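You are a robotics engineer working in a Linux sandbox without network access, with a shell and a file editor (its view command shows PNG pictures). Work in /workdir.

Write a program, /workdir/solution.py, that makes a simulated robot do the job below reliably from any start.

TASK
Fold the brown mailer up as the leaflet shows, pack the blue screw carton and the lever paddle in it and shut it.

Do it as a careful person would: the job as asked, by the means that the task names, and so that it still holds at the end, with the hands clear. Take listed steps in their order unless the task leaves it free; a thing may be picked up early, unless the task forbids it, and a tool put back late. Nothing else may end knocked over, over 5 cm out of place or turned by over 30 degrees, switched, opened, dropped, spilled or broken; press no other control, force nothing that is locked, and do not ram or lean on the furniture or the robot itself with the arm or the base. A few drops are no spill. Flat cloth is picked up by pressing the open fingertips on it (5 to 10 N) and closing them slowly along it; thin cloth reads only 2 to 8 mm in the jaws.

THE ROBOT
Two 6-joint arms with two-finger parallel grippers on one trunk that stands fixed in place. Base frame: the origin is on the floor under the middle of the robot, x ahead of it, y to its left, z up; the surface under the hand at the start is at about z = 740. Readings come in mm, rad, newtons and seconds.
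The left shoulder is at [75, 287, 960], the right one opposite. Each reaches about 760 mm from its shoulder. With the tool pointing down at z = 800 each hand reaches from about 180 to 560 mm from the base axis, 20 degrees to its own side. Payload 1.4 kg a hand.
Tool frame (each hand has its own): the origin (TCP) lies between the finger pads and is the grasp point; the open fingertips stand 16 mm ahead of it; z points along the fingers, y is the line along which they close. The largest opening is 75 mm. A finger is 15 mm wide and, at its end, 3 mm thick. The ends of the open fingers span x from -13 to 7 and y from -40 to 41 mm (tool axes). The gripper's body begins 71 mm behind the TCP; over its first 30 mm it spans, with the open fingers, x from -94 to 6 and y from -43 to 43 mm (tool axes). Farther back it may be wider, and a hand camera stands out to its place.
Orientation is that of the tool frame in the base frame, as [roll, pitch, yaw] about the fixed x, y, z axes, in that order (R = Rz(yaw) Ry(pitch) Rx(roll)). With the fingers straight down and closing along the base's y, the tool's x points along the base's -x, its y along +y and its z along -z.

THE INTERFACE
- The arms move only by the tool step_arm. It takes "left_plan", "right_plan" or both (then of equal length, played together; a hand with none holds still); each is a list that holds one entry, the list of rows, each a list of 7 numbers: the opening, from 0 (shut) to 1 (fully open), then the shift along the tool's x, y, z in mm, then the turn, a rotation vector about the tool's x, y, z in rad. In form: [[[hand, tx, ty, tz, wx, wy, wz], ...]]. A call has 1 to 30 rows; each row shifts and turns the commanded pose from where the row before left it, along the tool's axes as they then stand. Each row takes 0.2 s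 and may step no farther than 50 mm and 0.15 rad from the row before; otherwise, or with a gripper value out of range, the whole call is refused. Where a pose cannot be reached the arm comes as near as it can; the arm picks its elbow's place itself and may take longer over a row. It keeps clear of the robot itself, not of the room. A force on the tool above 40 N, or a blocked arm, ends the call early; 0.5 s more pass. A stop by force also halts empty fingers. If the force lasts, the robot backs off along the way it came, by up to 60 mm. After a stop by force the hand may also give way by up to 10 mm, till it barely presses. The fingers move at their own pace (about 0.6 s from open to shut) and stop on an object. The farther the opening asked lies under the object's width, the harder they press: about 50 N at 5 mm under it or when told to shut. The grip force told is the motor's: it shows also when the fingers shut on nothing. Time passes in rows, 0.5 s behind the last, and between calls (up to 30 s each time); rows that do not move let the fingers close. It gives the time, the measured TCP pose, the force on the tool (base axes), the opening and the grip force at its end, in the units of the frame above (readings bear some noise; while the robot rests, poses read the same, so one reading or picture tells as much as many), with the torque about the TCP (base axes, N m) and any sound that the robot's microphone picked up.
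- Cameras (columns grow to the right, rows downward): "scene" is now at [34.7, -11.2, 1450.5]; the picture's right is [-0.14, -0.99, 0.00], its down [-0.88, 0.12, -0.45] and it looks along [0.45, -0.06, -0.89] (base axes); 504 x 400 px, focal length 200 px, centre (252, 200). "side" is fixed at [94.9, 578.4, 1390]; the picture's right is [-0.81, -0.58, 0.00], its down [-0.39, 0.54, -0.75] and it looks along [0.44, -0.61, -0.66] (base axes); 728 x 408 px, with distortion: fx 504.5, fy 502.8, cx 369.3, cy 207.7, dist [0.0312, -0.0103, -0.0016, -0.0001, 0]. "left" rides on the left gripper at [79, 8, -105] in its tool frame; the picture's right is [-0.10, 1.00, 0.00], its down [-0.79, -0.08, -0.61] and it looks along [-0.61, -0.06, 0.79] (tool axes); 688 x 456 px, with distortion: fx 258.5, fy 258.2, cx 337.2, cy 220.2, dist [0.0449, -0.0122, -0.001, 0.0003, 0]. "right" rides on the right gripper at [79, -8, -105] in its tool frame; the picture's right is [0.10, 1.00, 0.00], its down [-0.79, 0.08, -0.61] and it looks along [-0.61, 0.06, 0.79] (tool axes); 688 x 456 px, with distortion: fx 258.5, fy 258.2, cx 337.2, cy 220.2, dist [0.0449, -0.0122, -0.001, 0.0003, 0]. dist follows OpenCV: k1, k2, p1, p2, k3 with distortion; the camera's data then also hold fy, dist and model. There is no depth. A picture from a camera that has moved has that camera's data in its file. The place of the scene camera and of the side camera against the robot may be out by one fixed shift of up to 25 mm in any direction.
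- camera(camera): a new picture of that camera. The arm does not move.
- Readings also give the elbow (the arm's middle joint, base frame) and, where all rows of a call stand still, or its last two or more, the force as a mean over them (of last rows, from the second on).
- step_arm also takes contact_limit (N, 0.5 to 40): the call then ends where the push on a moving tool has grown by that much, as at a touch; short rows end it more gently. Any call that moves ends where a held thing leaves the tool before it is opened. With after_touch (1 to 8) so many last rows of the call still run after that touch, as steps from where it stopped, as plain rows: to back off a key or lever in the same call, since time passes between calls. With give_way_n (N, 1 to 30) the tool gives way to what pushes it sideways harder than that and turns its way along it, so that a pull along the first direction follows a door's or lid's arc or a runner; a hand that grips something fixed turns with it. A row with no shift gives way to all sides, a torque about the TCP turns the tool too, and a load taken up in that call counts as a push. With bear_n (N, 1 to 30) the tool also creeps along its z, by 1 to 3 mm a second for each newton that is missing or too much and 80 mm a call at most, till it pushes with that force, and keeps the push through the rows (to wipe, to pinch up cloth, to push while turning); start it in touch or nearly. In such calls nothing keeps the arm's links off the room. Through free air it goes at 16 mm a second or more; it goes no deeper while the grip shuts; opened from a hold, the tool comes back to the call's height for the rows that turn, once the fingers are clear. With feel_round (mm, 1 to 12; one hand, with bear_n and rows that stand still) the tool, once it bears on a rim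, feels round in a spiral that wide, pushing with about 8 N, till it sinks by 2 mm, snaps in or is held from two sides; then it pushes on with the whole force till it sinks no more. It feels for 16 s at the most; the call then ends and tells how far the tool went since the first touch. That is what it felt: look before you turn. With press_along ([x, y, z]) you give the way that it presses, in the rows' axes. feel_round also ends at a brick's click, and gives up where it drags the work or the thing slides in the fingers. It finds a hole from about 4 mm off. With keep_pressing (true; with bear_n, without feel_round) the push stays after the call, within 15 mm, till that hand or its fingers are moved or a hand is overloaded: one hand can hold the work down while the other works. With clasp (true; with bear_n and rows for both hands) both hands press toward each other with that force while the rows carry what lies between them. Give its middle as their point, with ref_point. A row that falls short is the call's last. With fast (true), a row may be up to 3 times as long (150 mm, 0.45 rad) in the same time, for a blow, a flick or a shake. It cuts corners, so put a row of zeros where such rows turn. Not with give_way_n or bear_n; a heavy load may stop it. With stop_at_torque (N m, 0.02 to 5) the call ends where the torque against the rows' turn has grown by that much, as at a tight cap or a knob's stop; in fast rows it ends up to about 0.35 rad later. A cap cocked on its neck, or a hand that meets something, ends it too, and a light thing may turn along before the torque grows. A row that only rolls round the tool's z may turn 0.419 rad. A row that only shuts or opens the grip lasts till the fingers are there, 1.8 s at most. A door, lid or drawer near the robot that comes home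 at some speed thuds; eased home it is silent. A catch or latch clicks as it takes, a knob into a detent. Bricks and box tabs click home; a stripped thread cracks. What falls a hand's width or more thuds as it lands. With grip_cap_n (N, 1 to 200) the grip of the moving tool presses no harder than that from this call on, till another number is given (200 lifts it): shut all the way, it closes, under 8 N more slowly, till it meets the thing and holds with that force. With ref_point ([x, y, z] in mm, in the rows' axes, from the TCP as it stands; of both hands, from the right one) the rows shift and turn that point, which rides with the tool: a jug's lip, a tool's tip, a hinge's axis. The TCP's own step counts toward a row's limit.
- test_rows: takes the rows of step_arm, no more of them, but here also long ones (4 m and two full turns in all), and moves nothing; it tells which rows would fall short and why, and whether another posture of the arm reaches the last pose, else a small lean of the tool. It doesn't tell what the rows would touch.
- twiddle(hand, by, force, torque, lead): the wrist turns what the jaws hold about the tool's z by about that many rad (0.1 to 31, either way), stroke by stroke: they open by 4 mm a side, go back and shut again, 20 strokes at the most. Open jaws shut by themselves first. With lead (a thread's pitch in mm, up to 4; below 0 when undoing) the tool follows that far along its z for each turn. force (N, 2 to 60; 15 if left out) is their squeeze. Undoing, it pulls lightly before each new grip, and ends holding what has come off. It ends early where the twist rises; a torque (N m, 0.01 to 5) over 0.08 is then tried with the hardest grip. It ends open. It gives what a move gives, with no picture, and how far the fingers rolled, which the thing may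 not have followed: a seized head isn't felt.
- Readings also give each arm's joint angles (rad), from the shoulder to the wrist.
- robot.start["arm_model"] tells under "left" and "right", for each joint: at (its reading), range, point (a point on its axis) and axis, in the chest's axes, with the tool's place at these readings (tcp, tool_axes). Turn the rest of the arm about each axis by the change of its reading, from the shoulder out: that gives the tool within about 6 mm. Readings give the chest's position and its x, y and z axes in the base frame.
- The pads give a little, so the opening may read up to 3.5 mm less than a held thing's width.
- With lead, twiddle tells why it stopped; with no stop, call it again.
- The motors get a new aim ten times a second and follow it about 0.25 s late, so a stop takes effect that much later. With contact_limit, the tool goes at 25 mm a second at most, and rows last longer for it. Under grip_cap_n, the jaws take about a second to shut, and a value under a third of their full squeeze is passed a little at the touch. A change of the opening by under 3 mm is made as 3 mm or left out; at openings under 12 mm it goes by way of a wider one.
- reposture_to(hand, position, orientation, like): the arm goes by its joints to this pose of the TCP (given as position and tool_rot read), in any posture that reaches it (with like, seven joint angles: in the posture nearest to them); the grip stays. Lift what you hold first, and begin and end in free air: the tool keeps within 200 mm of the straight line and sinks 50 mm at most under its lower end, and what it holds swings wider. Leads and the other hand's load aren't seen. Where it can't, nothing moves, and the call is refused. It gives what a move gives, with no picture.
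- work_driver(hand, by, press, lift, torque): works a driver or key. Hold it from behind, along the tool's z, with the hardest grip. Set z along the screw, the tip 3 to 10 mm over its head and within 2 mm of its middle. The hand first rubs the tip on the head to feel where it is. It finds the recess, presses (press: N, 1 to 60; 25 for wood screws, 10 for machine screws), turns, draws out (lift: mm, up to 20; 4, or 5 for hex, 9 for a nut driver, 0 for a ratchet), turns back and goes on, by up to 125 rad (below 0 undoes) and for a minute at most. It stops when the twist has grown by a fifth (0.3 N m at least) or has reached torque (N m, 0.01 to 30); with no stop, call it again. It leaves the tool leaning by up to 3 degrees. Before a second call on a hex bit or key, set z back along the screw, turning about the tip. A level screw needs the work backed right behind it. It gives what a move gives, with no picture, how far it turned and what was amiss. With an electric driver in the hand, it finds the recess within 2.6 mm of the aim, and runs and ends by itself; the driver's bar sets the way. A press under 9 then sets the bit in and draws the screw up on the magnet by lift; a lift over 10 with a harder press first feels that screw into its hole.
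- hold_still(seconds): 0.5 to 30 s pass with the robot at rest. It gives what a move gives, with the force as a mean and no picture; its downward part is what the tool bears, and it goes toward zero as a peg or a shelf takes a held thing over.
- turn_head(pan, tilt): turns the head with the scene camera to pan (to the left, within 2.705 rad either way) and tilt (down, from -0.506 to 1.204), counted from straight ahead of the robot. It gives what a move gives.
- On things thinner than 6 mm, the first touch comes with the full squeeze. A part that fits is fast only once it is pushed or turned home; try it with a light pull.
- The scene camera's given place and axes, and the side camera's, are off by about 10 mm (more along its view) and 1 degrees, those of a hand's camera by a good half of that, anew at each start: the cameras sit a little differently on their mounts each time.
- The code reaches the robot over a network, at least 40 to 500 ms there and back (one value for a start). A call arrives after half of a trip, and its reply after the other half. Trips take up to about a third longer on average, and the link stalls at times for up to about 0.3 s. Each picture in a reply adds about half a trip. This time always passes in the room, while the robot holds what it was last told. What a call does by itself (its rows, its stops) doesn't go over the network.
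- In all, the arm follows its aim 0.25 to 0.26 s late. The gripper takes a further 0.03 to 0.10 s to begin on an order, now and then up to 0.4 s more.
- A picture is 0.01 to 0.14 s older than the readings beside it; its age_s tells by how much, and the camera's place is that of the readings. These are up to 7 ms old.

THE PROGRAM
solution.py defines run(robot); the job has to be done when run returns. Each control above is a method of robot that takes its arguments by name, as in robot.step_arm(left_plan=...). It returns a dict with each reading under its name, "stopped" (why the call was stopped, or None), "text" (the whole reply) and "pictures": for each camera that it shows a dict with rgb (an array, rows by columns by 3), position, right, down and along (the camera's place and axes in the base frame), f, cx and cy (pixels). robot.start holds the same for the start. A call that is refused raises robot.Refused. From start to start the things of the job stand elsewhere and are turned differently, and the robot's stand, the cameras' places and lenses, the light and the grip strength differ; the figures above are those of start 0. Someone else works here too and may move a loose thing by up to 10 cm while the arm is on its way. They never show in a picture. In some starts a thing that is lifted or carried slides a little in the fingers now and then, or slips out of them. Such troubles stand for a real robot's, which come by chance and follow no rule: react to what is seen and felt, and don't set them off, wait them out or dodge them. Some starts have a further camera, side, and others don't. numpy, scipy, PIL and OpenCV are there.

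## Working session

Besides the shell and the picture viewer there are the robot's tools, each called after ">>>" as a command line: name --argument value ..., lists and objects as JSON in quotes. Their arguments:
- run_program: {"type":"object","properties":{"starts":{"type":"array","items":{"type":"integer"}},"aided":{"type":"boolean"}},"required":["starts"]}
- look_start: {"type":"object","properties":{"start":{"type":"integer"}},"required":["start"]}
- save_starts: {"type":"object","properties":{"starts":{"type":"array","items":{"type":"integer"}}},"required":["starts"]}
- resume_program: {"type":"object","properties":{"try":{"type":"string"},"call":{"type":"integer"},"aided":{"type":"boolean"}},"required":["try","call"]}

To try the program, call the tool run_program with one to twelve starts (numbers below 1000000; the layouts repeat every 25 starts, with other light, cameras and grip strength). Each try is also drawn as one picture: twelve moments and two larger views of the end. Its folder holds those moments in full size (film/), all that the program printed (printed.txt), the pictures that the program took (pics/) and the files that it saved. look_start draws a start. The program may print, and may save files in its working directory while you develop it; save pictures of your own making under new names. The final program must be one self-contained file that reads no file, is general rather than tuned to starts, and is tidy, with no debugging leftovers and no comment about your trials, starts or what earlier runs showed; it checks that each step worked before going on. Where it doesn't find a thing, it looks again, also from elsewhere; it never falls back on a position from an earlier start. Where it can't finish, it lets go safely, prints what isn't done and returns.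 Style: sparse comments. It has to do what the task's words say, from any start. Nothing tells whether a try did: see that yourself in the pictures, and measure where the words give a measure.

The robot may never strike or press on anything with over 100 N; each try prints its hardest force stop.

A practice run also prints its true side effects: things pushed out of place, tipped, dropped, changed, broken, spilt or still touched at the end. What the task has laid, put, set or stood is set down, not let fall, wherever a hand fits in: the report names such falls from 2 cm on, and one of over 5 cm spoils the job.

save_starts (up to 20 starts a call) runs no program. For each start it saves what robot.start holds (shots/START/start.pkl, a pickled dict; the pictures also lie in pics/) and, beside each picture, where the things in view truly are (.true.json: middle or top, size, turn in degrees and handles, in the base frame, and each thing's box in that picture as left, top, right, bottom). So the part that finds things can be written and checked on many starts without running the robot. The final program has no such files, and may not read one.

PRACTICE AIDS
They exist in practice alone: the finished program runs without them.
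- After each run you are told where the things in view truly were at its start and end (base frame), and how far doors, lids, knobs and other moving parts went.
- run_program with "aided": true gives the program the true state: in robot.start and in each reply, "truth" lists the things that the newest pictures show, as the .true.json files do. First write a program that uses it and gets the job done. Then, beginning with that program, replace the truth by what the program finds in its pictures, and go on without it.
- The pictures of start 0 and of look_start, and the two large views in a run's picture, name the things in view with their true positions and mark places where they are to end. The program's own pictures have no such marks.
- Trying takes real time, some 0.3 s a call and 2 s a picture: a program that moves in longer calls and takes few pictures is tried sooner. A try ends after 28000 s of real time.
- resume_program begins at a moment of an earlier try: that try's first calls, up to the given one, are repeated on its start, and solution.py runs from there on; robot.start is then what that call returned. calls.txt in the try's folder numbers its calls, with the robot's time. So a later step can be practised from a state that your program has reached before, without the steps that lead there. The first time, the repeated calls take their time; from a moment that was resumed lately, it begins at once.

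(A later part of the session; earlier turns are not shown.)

```bash
cd /workdir && sed -n 300,583p dev/p5_job.py
```

```text
        outer, rim, inner = (self.angles.get((name, s), 0) for name in ("outer", "rim", "inner"))
        if outer < 15 and rim + inner > 36:
            fork = Fork(arm, self.hinge(("outer", s)), s)
            start = fork(45, 48, 0, 0, 20)
            self.travel({arm: raised(start, 50)}, grips={arm: [0]})
            self.move({arm: [start, fork(98, 38, 0, 0, 20), fork(112, 16, 0, 0, 20), fork(114, 1, 0, 0, 20)]}, step=9, free=False)
            self.bear(arm, 8)
            self.release(arm, 85)

    def roll_side(self, arm):
        """Stands the outer wall up and turns the inner wall over it into the mailer."""
        s = -arm.side
        self.lay_side(arm)
        fork = Fork(arm, self.hinge(("outer", s)), s)
        start = fork(*SCOOP[0][:6])
        self.travel({arm: raised(start, 85)}, grips={arm: [0]})
        self.move({arm: start}, step=15, free=False)
        half_rolled = {("outer", s): 60, ("rim", s): 45, ("inner", s): 70}
        self.angles.update(half_rolled)
        self.slack |= set(half_rolled)
        self.trace([fork], SCOOP)
        dbg('over', arm, fork.frame)
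        if apply(inv(fork.frame), arm.tip()[:3, 3])[0] > 2:
            raise Failed("the side flap does not bend over")
        self.trace([fork], SCOOP[-1:] + CURL, rest=2)
        dbg('in', arm, fork.frame)
        for load in RIM_LOADS:
            self.press_rim(arm, fork, *load)
        return fork

    def press_rim(self, arm, fork, weight, inward, tips, roll=0, **options):
        """Bears on the side wall's rim with the rail behind the fingers, while the fingertips push or roll outward."""
        T, outward = arm.tip(), fork.frame[:3, 0]
        R = about(fork.frame[:3, 1], -roll) @ T[:3, :3]
        T = pose(apply(T, RAIL) - R @ RAIL - 2.5 * UP + 0.2 * (tips - inward) * outward, R)
        force = -weight * UP - inward * outward
        self.follow({arm: [T]}, push={arm: np.r_[force + tips * outward, np.cross(R @ RAIL, force)]}, rest=2, **options)
        dbg(f'press {weight} {inward} {tips} {roll} lean {self.lean_of(arm, fork):.0f}', arm, fork.frame)

    def lean_of(self, arm, fork):
        u, _, z = fork.frame[:3, :3].T @ arm.tip()[:3, 2]
        return np.degrees(np.arctan2(u, -z))

    def latch(self, arm, fork):
        """The jaws draw the tabs over their slots and slacken, and the rim is pressed down until the tabs click."""
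        s, clicks = -arm.side, self.clicks
        for _ in range(5):
            u, _, z = apply(inv(fork.frame), arm.tip()[:3, 3])
            wide, lean = max(arm.opening, 26), self.lean_of(arm, fork)
            self.trace([fork], [(u - wide / 2, z - wide / 2 * np.sin(np.radians(lean)), lean, wide, 49, 33, 0, -8),
                                (u - wide / 2, z + 5, 0, wide, 47, 33, 0, 0), (-10, z + 3, 0, 14, 46, 31, 0, 0)], step=6, grip_cap_n=200)
            self.pinch(arm, 200, "side wall", 4, 20)
            for load in LATCH_LOADS:
                if self.clicks == clicks:
                    self.press_rim(arm, fork, *load, grip_cap_n=2)
            if self.clicks > clicks:
                self.press_rim(arm, fork, *LATCH_LOADS[-1], grip_cap_n=2)
                fixed = {"back": 90, "front": 89, ("back ear", s): 90, ("front ear", s): 90, ("outer", s): 89.6, ("rim", s): 86, ("inner", s): 93}
                self.angles.update(fixed)
                self.slack -= set(fixed)
                return
        raise Failed("the tabs do not click home")

    def slide(self, arm, place):
        """Slides the mailer to this place by the part that the hand holds."""
        if moved(self.box, place) > 10:
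            goal = place @ inv(self.box) @ arm.goal
            self.move({arm: [raised(arm.goal, 2), raised(goal, 2), goal]}, step=8, free=False, rest=2)
            self.box = place
            dbg('slid', arm, None)

    def clamp_side(self, arm):
        """Takes the finished side wall between the jaws and holds the mailer down by it."""
        s = -arm.side
        T = self.at(s * 89.5, 0, 30, 0, 24)
        self.travel({arm: [raised(arm.goal, max(0, TABLE + 100 - arm.goal[2, 3])), raised(T, 70)]}, grips={arm: [0.5]}, grip_cap_n=200)
        self.move({arm: T}, step=18, free=False)
        self.pinch(arm, 25, "side wall", 4, 18)
        self.slide(arm, self.square())
        self.bear(arm, 16)

    def fold_ears(self, arm):
        s, holder = -arm.side, self.arm_at(-arm.side)
        back, front = ("back ear", s), ("front ear", s)
        self.steady(holder)
        self.observe({"back": 8, "lid": 8})
        if self.angles[back] < 50:
            self.fold_ear(arm, s)
            self.angles[back] = 70
            self.observe({"back": 12, back: 35})
        if self.angles[front] < 50:
            self.turn_ear(arm, s)
            self.angles[front] = 82
        self.release(holder, 110)
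        self.park()
        self.observe({"back": 12, "lid": 8, back: 20})
        return self.angles[back] > 50

    def close_right(self):
        arm, holder = self.right, self.left
        fresh = ("outer", 1) not in self.angles
        if fresh:
            self.steady(holder)
            self.lift_side(arm)
            self.release(holder, 110)
        self.right_wall(holder, 1, np.clip(90 - self.angles["back"], 4, 40))
        self.jaws({holder: 0}, grip_cap_n=30)
        self.bear(holder, 16)
        self.angles["back"] = 90
        self.observe({"back": 8})
        if fresh:
            self.right_wall(arm, -1, 6)
            self.let_go(arm)
            self.observe()
        fork = self.roll_side(arm)
        self.unhand(holder, 0.25)  # a back wall that leans in keeps the rim up
        self.latch(arm, fork)
        self.let_go(arm, 0.55, 90)
        self.rise(holder, 90)
        self.observe()
        return True

    def close_left(self):
        arm, holder = self.left, self.right
        self.clamp_side(holder)
        self.observe()
        self.lift_side(arm)
        self.latch(arm, self.roll_side(arm))
        self.let_go(arm, 0.55, 90)
        self.let_go(holder, 0.55, 90)
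        self.park()
        self.observe({"lid": 10, "tuck": 10})
        return True


BACK_SAG = 14  # degrees by which the back wall leans outward

# For each stroke at a back ear: how many stations to go back by, then stations of the fingertip's height, angle and radius
# with the azimuth, lean and heading of the fingers.
EAR_PATHS = [
    (0, [(15, -66, 64, 95, 44, -10), (15, -46, 36, 95, 44, -10), (17, -12, 28, 95, 46, -12), (22, 32, 25, 88, 50, -18),
         (27, 76, 26, 78, 53, -24)]),
    (4, [(28, 6, 56, 88, 50, 88), (28, 22, 33, 88, 50, 88), (28, 60, 26, 85, 50, 85), (26, 90, 26, 75, 50, 80),
         (22, 118, 26, 60, 50, 75), (18, 140, 27, 50, 48, 75), (15, 158, 29, 42, 46, 68)]),
]

# The inner fingertip's way round a side wall's crease: u, z, lean, jaw width, pitch, along, push along u and z.
SCOOP = [(160, 8, -52, 0, 20, 10, 0, 0), (108, 3, -52, 0, 20, 10, -0.8, 0), (86, 3, -52, 0, 20, 10, -1, 0), (77, 17, -52, 0, 22, 10, -0.5, 1.2),
         (65, 44, -46, 0, 30, 15, -0.8, 1.1), (42, 73, -38, 0, 40, 22, -1.3, 0.7), (42, 73, -38, 50, 40, 22, -1.3, 0.7),
         (2, 86, -32, 50, 46, 28, -2, 0), (-21, 85, -26, 50, 48, 30, -2, -1.2), (-36, 75, -22, 50, 48, 30, -1, -2.5)]
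CURL = [(-38, 55, -22, 50, 48, 31, 0, -3), (-39, 33, -22, 50, 49, 33, 0, -4)]
RAIL = np.array([4, 0, -87])
# Loads on the rim: down, inward, outward at the fingertips, and the hand's roll about the rail.
RIM_LOADS = [(12, 2, 0, 0), (18, 7, 0, 4), (20, 12, 0, 4), (20, 13, 0, 2), (20, 13, 0, 0)]
LATCH_LOADS = [(8, 0, 0), (16, 2, 2), (23, 5, 3)]


# ---------------------------------------------------------------- the two items

class Packer(Sides):
    taken = None
    berth = 18  # mm of extra room between a grasping hand and the robot's platform

    def grasp_pose(self, arm, item, place, choices):
        """How this hand takes the item across its width, or None; a choice is a skew, a pitch and a roll."""
        for skew, pitch, roll in choices:
            for flip in sorted((0, 180), key=lambda a: abs(wrap(yaw_of(place) + a - arm.bearing(place[:3, 3])))):
                toward = np.sign(wrap(arm.bearing(place[:3, 3]) - yaw_of(place) - flip))
                T = place @ pose([item.hold, 0, 5 + 0.3 * roll], facing(flip + toward * skew, pitch, toward * roll))
                if arm.reaches(T, self.berth) and arm.reaches(raised(T, 25), self.berth):
                    return T

    def pick(self, item, place, choices):
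        """Looks again from just above the item and takes it; gives the hand and its pose in the item's frame."""
        arm = self.arm_at(np.sign(place[1, 3]))
        for _ in range(4):
            T = self.grasp_pose(arm, item, place, choices)
            if T is None:
                raise Failed(f"the {item.name} is out of reach")
            self.travel({arm: arm.above(T, 80)}, grips={arm: [1]}, grip_cap_n=200)
            before, (x, y) = place, place[:2, 3]
            place = search_item(self.look(arm), item, (x - 110, x + 110), (y - 110, y + 110))
            if place is None:
                raise Failed(f"the {item.name} is no longer where it was")
            if gap(before, place)[0] < 14:
                break
        T = self.grasp_pose(arm, item, place, choices)
        if T is None:
            raise Failed(f"the {item.name} is out of reach")
        try:
            self.move({arm: raised(T, 24)}, step=18, exact=2.5)
            self.move({arm: T}, step=8, free=False)
        except Stopped as stop:
            self.berth += 10 * stop.short
            raise
        self.pinch(arm, item.squeeze, item.name, 12, item.width + 12)
        self.taken = arm, T
        return arm, inv(place) @ arm.tip()

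    def carry(self, arm, poses):
        if arm.goal[2, 3] < TABLE + 20:
            self.move({arm: raised(arm.goal, 18)}, step=9, free=False, carrying=True)
        self.travel({arm: poses}, carrying=True)

    def put(self, arm, T, over):
        """Carries the held item low through the poses in over, sets it down at T and lets go."""
        self.carry(arm, over)
        self.move({arm: raised(T, 25)}, step=18, free=False, exact=3, carrying=True)
        self.follow({arm: [raised(T, h) for h in (17, 10, 5, 2, 0)]}, rest=2)
        dbg('set', arm, None)
        self.taken = None
        self.let_go(arm, min(1, (arm.opening + 14) / 75), 95)

    def put_back(self):
        """Returns an item that is still in the jaws to where it was taken from."""
        if self.taken and self.taken[0].opening > 12:
            arm, T = self.taken
            clear = [arm.above(arm.goal, 95), arm.above(T, 95)] if gap(arm.goal, self.box)[0] < 170 else []
            self.put(arm, T, clear + [raised(T, 28)])
        self.taken = None

    def swept(self):
        """Points of the table that the mailer or the hands will pass over while it is folded."""
        turned, square = self.turned(self.lid_side()), self.square()
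        body = EDGE_POINTS[EDGE_POINTS[:, 1] < 130]
        shares = np.linspace(0, 1, 10)
        return np.concatenate([apply(between(self.box, turned, t), EDGE_POINTS[::3]) for t in shares]
                              + [apply(between(turned, square, t), body[::3]) for t in shares]
                              + [square[:3, 3] + np.mgrid[-70:81:15, -300:301:15, 0:1].reshape(3, -1).T])

    def clear_away(self, item):
        """Moves an item that lies in the way, or is awkward to reach, to the side."""
        place, swept = self.find_item(item), self.swept()
        side = np.sign(place[1, 3])

        def room(P):
            return np.linalg.norm(swept - P[:3, 3], axis=1).min()

        def handy(P, least):
            return room(P) > least and abs(P[1, 3]) > 300 and self.grasp_pose(self.arm_at(side), item, P, PLAIN) is not None

        if handy(place, 55):
            return True
        spots = [flat(x, side * y, 0) for x in np.arange(max(330, self.edge + 70), self.edge + 400, 20)
                 for y in np.arange(min(460, self.sides[side] - 65), 250, -20)]
        spot = next(P for P in sorted(spots, key=lambda P: (-min(room(P), 75), np.hypot(P[0, 3] - 400, abs(P[1, 3]) - 460))) if handy(P, 0))
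        arm, grip = self.pick(item, place, PLAIN + SLANTED)
        goals = [spot @ pose(R=about(UP, a)) @ grip for a in range(0, 360, 15)]
        goal = min(filter(arm.reaches, goals), key=lambda G: abs(yaw_of(G @ inv(pose(R=facing())))))
        self.put(arm, goal, [raised(goal, 28)])
        return handy(self.find_item(item), 50)

    def pack(self, item):
        least = self.empty.setdefault(item.name, self.filled()) + 450
        if self.filled() < least:
            place = self.find_item(item)
            if gap(place, self.box)[0] < 70:
                return True
            if self.grasp_pose(self.arm_at(np.sign(place[1, 3])), item, place, PLAIN) is None:
                self.clear_away(item)
                place = self.find_item(item)
            arm, grip = self.pick(item, place, PLAIN)
            slot = min((pose([item.slot, 13, CARD], about(UP, a)) @ grip for a in (90, -90)),
                       key=lambda G: gap(self.box @ G, self.at(0, 0, 0))[1])

            def beside(distance, height):
                return self.box @ pose([-arm.side * distance, -10, height], slot[:3, :3])

            # The hand turns well away from the standing lid.
            outward = max(0, 330 - arm.side * (arm.goal[1, 3] - self.box[1, 3]))
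            self.carry(arm, [arm.near(pose([0, arm.side * outward, 18]) @ arm.goal), beside(320, 28)])
            self.observe()
            self.put(arm, self.box @ slot, [beside(200, 28), beside(200, 90), raised(self.box @ slot, 85)])
            self.park(arm)
            self.observe()
        return self.filled() > least

    def filled(self):
        """How much of the mailer's floor is covered by something other than card (mm²)."""
        x, y = self.box[:2, 3]
        view = TopView(self.scene(), TABLE + 18, (x - 100, x + 100), (y - 100, y + 100), 2)
        inside = np.all(np.abs(apply(inv(self.box), view.points)[..., :2]) < (76, 48), -1)
        area = 4 * (inside & (view.tone < -0.25)).sum()
        note('filled', area)
```

```bash
cd /workdir && cat dev/p1_core.py
```

```text
"""Folds the roll-end mailer, packs the screw carton and the lever paddle, and shuts the lid."""
import re
from collections import namedtuple
from contextlib import suppress

import cv2
import numpy as np
from scipy.optimize import least_squares
from scipy.spatial.transform import Rotation

TABLE = 740.0
CARD = 3.0
JOINTS = [0, 1, 3, 4, 5, 6]
STIFFNESS = np.array([80, 80, 80, 10, 10, 10.0])
TIP = np.array([1.5, 0, 16.0])
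BENT_ELBOW = 0.9  # with a straighter elbow the joints' friction reads as a large force
PLATFORM = (170, 890)  # how far ahead and how high the robot's platform stands
UP = np.array([0, 0, 1.0])


class Failed(Exception):
    pass


class Stopped(Failed):
    """A hand pressed too hard, or fell short of its aim."""

    def __init__(self, why, rows_left):
        super().__init__(why)
        self.short, self.rows_left = "reach" in why, rows_left


# ---------------------------------------------------------------- geometry

def turn(v):
    return Rotation.from_rotvec(v).as_matrix()


def turn_of(R):
    return Rotation.from_matrix(R).as_rotvec()


def about(axis, degrees):
    return turn(np.radians(degrees) * np.asarray(axis, float))


def pose(p=(0, 0, 0), R=None):
    T = np.eye(4)
    T[:3, 3] = p
    if R is not None:
        T[:3, :3] = R
    return T


def inv(T):
    return pose(-T[:3, :3].T @ T[:3, 3], T[:3, :3].T)


def apply(T, P):
    return np.asarray(P, float) @ T[:3, :3].T + T[:3, 3]


def nudge(x):
    return pose(x[:3], turn(np.asarray(x[3:6]) / 1000))


def flat(x, y, yaw):
    return pose([x, y, TABLE], about(UP, yaw))


def yaw_of(T):
    return np.degrees(np.arctan2(T[1, 0], T[0, 0]))


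def wrap(degrees):
    return (degrees + 180) % 360 - 180


def facing(heading=0, pitch=0, roll=0):
    """Fingers down, camera looking along heading; pitch swings them that way, roll to its left."""
    return about(UP, heading) @ about([1, 0, 0], roll) @ about([0, -1, 0], pitch) @ np.diag([-1.0, 1, -1])


def raised(T, dz):
    return pose(T[:3, 3] + dz * UP, T[:3, :3])


def between(A, B, t):
    R = A[:3, :3] @ turn(turn_of(A[:3, :3].T @ B[:3, :3]) * t)
    return pose(A[:3, 3] + (B[:3, 3] - A[:3, 3]) * t, R)


def gap(A, B):
    return np.linalg.norm(A[:3, 3] - B[:3, 3]), np.linalg.norm(turn_of(A[:3, :3].T @ B[:3, :3]))


def moved(A, B):
    distance, angle = gap(A, B)
    return distance + 120 * angle


def unit(v):
    v = np.asarray(v, float)
    return v / (np.linalg.norm(v, axis=-1, keepdims=True) + 1e-9)


# ---------------------------------------------------------------- arms

class Arm:
    """One arm: its kinematics, its calibration and its joint friction."""

    press = 0
    SPREAD = np.array([10, 10, 8, 15, 15, 15, 20, 30, 30, 45, 35, 25, 5, 5, 8, 12, 12, 12, 2, 1.5, 1.5])
    PRIOR = np.r_[np.zeros(18), 4, 1.5, 1.5]

    def __init__(self, name, start):
        self.name, self.side = name, 1 if name == "left" else -1
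        model = start["arm_model"][name]
        chest = pose(start["chest position"], np.array(start["chest axes"]).T)
        self.zero = np.array(model["at"])[JOINTS]
        self.range = np.array(model["range"])[JOINTS]
        self.points = apply(chest, np.array(model["point"])[JOINTS])
        self.axes = unit(np.array(model["axis"])[JOINTS] @ chest[:3, :3].T)
        self.home = chest @ pose(model["tcp"], Rotation.from_matrix(np.array(model["tool_axes"]).T).as_matrix())
        self.mount = inv(self.home) @ Picture(start["pictures"][name]).place
        self.cal = self.PRIOR.copy()
        self.q, self.aim = self.zero.copy(), self.zero.copy()
        self.sent = self.home.copy()
        self.drag = {1: np.array([6, 21, 12, 19, 19, 15.0]) / 1000, -1: np.array([-6, -26, -19, -19, -19, -15.0]) / 1000}
        self.grip, self.press = 1.0, 0
        self.opening = 75.0
        self.goal = self.tip()

    def chain(self, q):
        T, axes, points = np.eye(4), [], []
        for R, p, a in zip(turn(self.axes * (q - self.zero)[:, None]), self.points, self.axes):
            axes.append(T[:3, :3] @ a)
            points.append(T[:3, :3] @ p + T[:3, 3])
            T = T @ pose(p - R @ p, R)
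        return T @ self.home, np.array(axes), np.array(points)

    def jacobian(self, q, point=(0, 0, 0)):
        T, axes, points = self.chain(q)
        T = T @ pose(point)
        return T, np.vstack([np.cross(axes, T[:3, 3] - points).T, axes.T])

    def footing(self, cal):
        centre = pose([400, 0, 800])
        return centre @ nudge(cal[:6]) @ inv(centre)

    def lag(self):
        return self.aim - self.q

    def links(self, q=None, lag=None, cal=None):
        """Joint angles of the links: the readings, less the gears' play, plus the offsets."""
        q, lag = self.q if q is None else q, self.lag() if lag is None else lag
        cal = self.cal if cal is None else cal
        return q + (cal[6:12] - np.r_[cal[18:21], 0, 0, 0] * np.tanh(lag / 0.005)) / 1000

    def tool(self, q=None, lag=None, cal=None):
        cal = self.cal if cal is None else cal
        return self.footing(cal) @ self.chain(self.links(q, lag, cal))[0]

    def tip(self):
        return self.tool() @ pose(TIP)

    def camera(self, q=None, lag=None, cal=None):
        cal = self.cal if cal is None else cal
        return self.tool(q, lag, cal) @ self.mount @ nudge(cal[12:18])

    def solve(self, T, q):
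        """Link angles that put the fingertips at T, and how far they miss."""
        T = inv(self.footing(self.cal)) @ T
        limits = self.range + self.cal[6:12, None] / 1000 + [0.05, -0.05]
        limits[2, 0] = BENT_ELBOW
        weight = np.array([1, 1, 1, 200, 200, 200.0])
        for _ in range(50):
            F, J = self.jacobian(q, TIP)
            error = np.r_[T[:3, 3] - F[:3, 3], turn_of(T[:3, :3] @ F[:3, :3].T)] * weight
            if np.linalg.norm(error) < 0.05:
                break
            J = J * weight[:, None]
            step = np.linalg.solve(J.T @ J + 25 * np.eye(6), J.T @ error)
            q = np.clip(q + step * min(1, 0.4 / np.abs(step).max()), limits[:, 0], limits[:, 1])
        return q, np.linalg.norm(error)

    def reaches(self, T, berth=0):
        """Whether the fingertips get to T with camera and wrist clear of the robot's own platform."""
        q, miss = self.solve(T, self.links())
        F, axes, points = self.chain(q)
        wrist = apply(F, [-44, 0, -166])
        parts = np.array([(F @ self.mount)[:3, 3], wrist, points[3], wrist + 68 * unit(axes[4] * (axes[4] @ (points[4] - wrist)))])
        return miss < 1 and np.all(np.linalg.norm(np.maximum(parts[:, ::2] - PLATFORM, 0), axis=1) - berth > (22, 36, 36, 36))

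    def bearing(self, spot):
        d = np.asarray(spot)[:2] - self.points[0, :2]
        return np.degrees(np.arctan2(d[1], d[0]))

    def leaning(self, spot, heading, lean=0, sway=0, room=0):
        """A pose with the fingers leant away from the shoulder, and further if the reach needs it."""
        out = about(UP, self.bearing(spot))
        for extra in range(0, 70, 3):
            T = pose(spot, out @ about([1, 0, 0], sway) @ about([0, -1, 0], lean + extra) @ out.T @ facing(heading))
            if self.reaches(T) and self.reaches(raised(T, room)):
                return T
        raise Failed(f"the {self.name} hand cannot reach {np.round(spot)}")

    def eased(self, T):
        """T, tipped away from the shoulder as far as the reach needs."""
        axis = about(UP, self.bearing(T[:3, 3])) @ [0, -1, 0]
        for extra in range(0, 70, 3):
            P = pose(T[:3, 3], about(axis, extra) @ T[:3, :3])
            if self.reaches(raised(P, 10)):
                return P
        raise Failed(f"the {self.name} hand cannot reach {np.round(T[:3, 3])}")

    def near(self, T):
        """The reachable pose that is nearest to T."""
        return self.footing(self.cal) @ self.chain(self.solve(T, self.links())[0])[0] @ pose(TIP)

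    def above(self, T, height):
        return self.eased(raised(T, TABLE + height - T[2, 3]))

    def load(self, q):
        T, J = self.jacobian(q, [-44, 0, -130])
        return np.array([1, 0.35 + 0.65 * abs(J[2, 1]) / 380, 1, 1, 1, 1])

    def strength(self, T, most=30):
        """How hard the soft joints can press down at T before the arm counts as blocked."""
        q = self.solve(T, self.links())[0]
        J = self.jacobian(q, TIP)[1]
        give = J[:3] @ (J[2] / 1000 / STIFFNESS)
        return min(most, 100 / np.linalg.norm(give))

    def aims(self, path, pushes):
        """Motor aims along a path of fingertip poses, leading each joint by its friction."""
        q = self.links()
        extreme, way, out = q.copy(), np.zeros(6), []
        slack = np.array([1.2, 1.5, 1.5, 3, 4, 6]) / 1000
        play = np.r_[self.cal[18:21], 0, 0, 0] / 1000
        for T, push in zip(path, pushes):
            q, miss = self.solve(T, q)
            if miss > 12:
                raise Failed(f"the {self.name} hand cannot reach {np.round(T[:3, 3])}")
            moved = q - extreme
            way = np.where(np.abs(moved) > slack, np.sign(moved), way)
            extreme = np.where(moved * way > 0, q, extreme)
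            ahead, behind = self.drag[1] * self.load(q) + play, self.drag[-1] * self.load(q) - play
            lead = np.where(way > 0, ahead, np.where(way < 0, behind, np.clip(self.lag(), 0.6 * behind, 0.6 * ahead)))
            lead += self.jacobian(q, TIP)[1][:len(push)].T @ push / 1000 / STIFFNESS
            out.append(np.clip(q - self.cal[6:12] / 1000 + lead, self.range[:, 0] + 0.004, self.range[:, 1] - 0.004))
        self.way = way
        return out

    def learn(self, before):
        """Updates the friction from a move through free air."""
        lag = self.lag() / self.load(self.q)
        for j in range(6):
            way = int(self.way[j])
            if way and (self.q[j] - before[j]) * way > 0.004 and 0.3 < lag[j] / self.drag[way][j] < 2.2:
                self.drag[way][j] += 0.3 * (lag[j] - self.drag[way][j])


class Rig:
    """Both arms and the cameras."""
    clicks = 0

    def __init__(self, robot):
        self.robot = robot
        self.left, self.right = Arm("left", robot.start), Arm("right", robot.start)
        self.arms = (self.left, self.right)
        self.clicks = 0

    def arm_at(self, side):
        return self.left if side > 0 else self.right

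    def take(self, reply):
        for arm in self.arms:
            arm.q = np.array(reply[arm.name + "_joint angles"])[JOINTS]
            arm.opening = reply[arm.name + "_opening"]
        self.clicks += str(reply.get("heard")).count("click")
        return reply

    def send(self, aims, grips=None, carrying=False, **options):
        """Plays motor aims, one per row, for one or both arms."""
        grips = grips or {}
        rows, last, origin = {arm: [] for arm in aims}, {arm: arm.sent for arm in aims}, []
        for i in range(max(map(len, aims.values()))):
            new = {arm: arm.chain(q[min(i, len(q) - 1)])[0] for arm, q in aims.items()}
            parts = 1 + max(int(max(d / 49, a / 0.147)) for d, a in (gap(last[arm], new[arm]) for arm in aims))
            for arm in aims:
                if arm in grips:
                    arm.grip = grips[arm][min(i, len(grips[arm]) - 1)]
                steps = [between(last[arm], new[arm], k / parts) for k in range(parts + 1)]
                for A, B in zip(steps, steps[1:]):
                    D = inv(A) @ B
                    rows[arm].append([float(v) for v in np.r_[arm.grip, D[:3, 3], turn_of(D[:3, :3])]])
            last, origin = new, origin + [i] * parts
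        for k in range(0, len(origin), 30):
            reply = self.take(self.robot.step_arm(**{arm.name + "_plan": [r[k:k + 30]] for arm, r in rows.items()}, **options))
            trouble = reply["stopped"] or next((f"{key}: {reply[key]}" for key in reply if "out of reach" in key), None)
            if not trouble:
                continue
            holders = [arm for arm in self.arms if arm.press and arm not in aims and reply["stopped"]]
            self.resync(self.arms if reply["stopped"] else [self.anchor(arm, reply) for arm in aims])
            for arm in holders:
                self.bear(arm, arm.press)
            row = re.search(r"rows? (\d+)", trouble)
            i = origin[min(k + int(row[1]) - 1 if row else k + 29, len(origin) - 1)]
            if "left the tool" in trouble and carrying:
                raise Failed("the hand has lost its load")
            if not ("left the tool" in trouble or any(arm.name in trouble for arm in holders)):
                raise Stopped(trouble, origin[-1] + 1 - i)
            aims, grips = ({arm: v[min(i, len(v) - 1):] for arm, v in d.items()} for d in (aims, grips))
            return self.send(aims, grips, carrying, **options)
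        for arm, q in aims.items():
            arm.sent, arm.aim = last[arm], q[-1]

    def bear(self, arm, force):
        """Presses down where the fingertips stand, and keeps that up."""
        arm.press = 0
        for share in (0.6, 1, 1):
            self.follow({arm: [arm.tip()]}, push={arm: -share * force * UP})
        arm.press = force

    def anchor(self, arm, reply):
        """Sets the arm's command to where the arm stands."""
        with suppress(self.robot.Refused):
            self.take(self.robot.reposture_to(hand=arm.name, position=reply[arm.name + "_position"],
                                              orientation=reply[arm.name + "_tool_rot"], like=reply[arm.name + "_joint angles"]))
        return arm

    def resync(self, arms):
        for arm in arms:
            arm.aim, arm.sent = arm.q.copy(), arm.chain(arm.q)[0]
            arm.goal = arm.tip()

    def follow(self, paths, push=None, grips=None, free=False, rest=1, chances=2, **options):
        """Takes the fingertips along paths (a pose per row), pushing with the given forces, or with less after an overload."""
        aims, before, forces = {}, {}, {}
        for arm, path in paths.items():
            force = (push or {}).get(arm, np.zeros(3))
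            forces[arm] = np.broadcast_to(force, (len(path), np.shape(force)[-1]))
            aims[arm] = arm.aims(path, forces[arm])
            aims[arm] += aims[arm][-1:] * rest
            before[arm] = arm.q
        try:
            self.send(aims, grips, **options)
        except Stopped as stop:
            if stop.short and not push:
                misses = {arm: [moved(arm.goal, T) for T in path] for arm, path in paths.items()}
                onward = {arm: path[min(np.argmin(misses[arm]) + 3, len(path) - 1):] for arm, path in paths.items()}
                if max(miss[-1] for miss in misses.values()) < 20:
                    return
                if chances:
                    grips = grips and {arm: v[-1:] for arm, v in grips.items()}
                    return self.follow({arm: self.line(arm.goal, path, 40) for arm, path in onward.items()}, None, grips, False, rest, chances - 1, **options)
            if not (chances and push and len(paths) == 1):
                raise
            i = min(len(aims[arm]) - stop.rows_left, len(path) - 1)
            ramp = self.line(arm.goal, [path[i]] * 3, 6)
            shares = np.clip(np.arange(len(ramp) + len(path) - i) - len(ramp) + 3, 0, 4)[:, None] / 5
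            rows = np.r_[[i] * len(ramp), i:len(path)]
            grips = grips and {arm: [grips[arm][min(k, len(grips[arm]) - 1)] for k in rows]}
            return self.follow({arm: ramp + path[i:]}, {arm: shares * forces[arm][rows]}, grips, False, rest, chances - 1, **options)
        for arm, path in paths.items():
            arm.goal = path[-1]
            if free:
                arm.learn(before[arm])

    def line(self, start, poses, step):
        path = []
        for B in poses:
            distance, angle = gap(start, B)
            count = max(1, int(np.ceil(max(distance / step, angle / min(0.13, step / 100)))))
            path += [between(start, B, (i + 1) / count) for i in range(count)]
            start = B
        return path

    def move(self, goals, step=40, free=True, exact=0, **options):
        """Straight lines through one or more poses for each arm; exact is a tolerance in mm."""
        paths = {arm: self.line(arm.goal, T if isinstance(T, list) else [T], step) for arm, T in goals.items()}
        self.follow(paths, free=free, **options)
        for _ in range(3 if exact else 0):
            off = {arm: [arm.goal] for arm in goals if gap(arm.tip(), arm.goal)[0] > exact}
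            if not off:
                break
            self.trim(off)

    def travel(self, goals, **options):
        """Goes by the joints, rising on the way where the fingertips would dip."""
        paths = {}
        for arm, poses in goals.items():
            paths[arm], start = [], arm.goal
            a = arm.solve(start, arm.links())[0]
            for end in poses if isinstance(poses, list) else [poses]:
                b = arm.solve(end, a)[0]
                distance, angle = gap(start, end)
                count = 1 + int(max(distance / 40, angle / 0.125))
                for t in np.arange(1, count) / count:
                    T = arm.footing(arm.cal) @ arm.chain(a + (b - a) * t)[0] @ pose(TIP)
                    lifted = raised(T, max(0, min(start[2, 3], end[2, 3]) - T[2, 3]))
                    paths[arm].append(lifted if arm.solve(lifted, a + (b - a) * t)[1] < 5 else T)
                paths[arm].append(end)
                a, start = b, end
        self.follow(paths, free=True, **options)

    def trim(self, arms):
        aims = {}
        for arm in arms:
            miss = arm.solve(arm.goal, arm.links())[0] - arm.links()
            fresh = arm.aims([arm.goal], np.zeros((1, 3)))[0]
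            onward = (miss * arm.lag() > 0) & (np.abs(arm.lag()) > 0.5 * np.abs(fresh - arm.q - miss))
            aims[arm] = [np.where(onward, arm.aim + miss, fresh)] * 2
        self.send(aims)

    def jaws(self, grips, **options):
        self.send({arm: [arm.aim] * 2 for arm in grips}, {arm: [g] for arm, g in grips.items()}, **options)

    def look(self, arm=None):
        name = arm.name if arm else "scene"
        picture = Picture(self.robot.camera(camera=name)["pictures"][name])
        if arm:
            T, J = arm.jacobian(arm.q)
            now = picture.place @ inv(arm.mount)
            arm.q = arm.q + np.linalg.solve(J, np.r_[now[:3, 3] - T[:3, 3], turn_of(now[:3, :3] @ T[:3, :3].T)])
            picture.arm, picture.q, picture.lag, picture.place = arm, arm.q.copy(), arm.lag(), arm.camera()
        return picture


# ---------------------------------------------------------------- pictures

class Picture:
    arm = cache = small = None

    def __init__(self, data):
        self.rgb = np.asarray(data["rgb"])
        self.focal = np.array([data["f"], data.get("fy", data["f"])])
        self.centre = np.array([data["cx"], data["cy"]])
        self.dist = np.array(data.get("dist", [0] * 5), float)
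        axes = Rotation.from_matrix(np.array([data["right"], data["down"], data["along"]]).T).as_matrix()
        self.place = pose(data["position"], axes)

    def project(self, P, place=None):
        T = self.place if place is None else place
        c = (np.asarray(P, float) - T[:3, 3]) @ T[:3, :3]
        x, y = (c[..., i] / np.maximum(c[..., 2], 1e-2) for i in (0, 1))
        k1, k2, p1, p2, _ = self.dist
        r = np.minimum(x * x + y * y, 3.2)
        k = 1 + k1 * r + k2 * r * r
        xy = np.stack([x * k + 2 * p1 * x * y + p2 * (r + 2 * x * x), y * k + p1 * (r + 2 * y * y) + 2 * p2 * x * y], -1)
        return self.centre + self.focal * xy

    def sample(self, image, uv, outside=np.nan):
        uv = np.clip(uv, -1e4, 1e4).astype(np.float32)
        return cv2.remap(image, uv[..., 0], uv[..., 1], cv2.INTER_LINEAR, borderValue=(outside,) * 3)

    def channels(self):
        """Brightness, red over blue, and that ratio relative to the card's, as told from the table's."""
        if self.cache is None:
            rgb = cv2.GaussianBlur(self.rgb.astype(np.float32), (0, 0), 0.7)
            light, red = rgb.mean(2) + 8, rgb[..., 0] - rgb[..., 2]
            warmth = np.where(light > 70, red / light, np.nan)
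            table = self.sample(warmth, self.project(np.mgrid[340:660:8, -560:560:8, TABLE:TABLE + 1].T[0]))
            table = table[table < 0.05]
            self.cache = light, red, red / light - 0.64 - (np.percentile(table, 35) if table.size > 50 else -0.2)
        return self.cache

    def kinds(self):
        """A small map of the picture, 1 on card and -1 on the table, and its scale."""
        if self.small is None:
            light, _, tone = self.channels()
            kinds = ((tone > -0.22) & (light > 30)) - 1.0 * ((tone < -0.55) & (light > 60))
            zoom = 0.5 if self.arm else 1
            self.small = cv2.resize(kinds, None, fx=zoom, fy=zoom, interpolation=cv2.INTER_AREA), zoom
        return self.small
```

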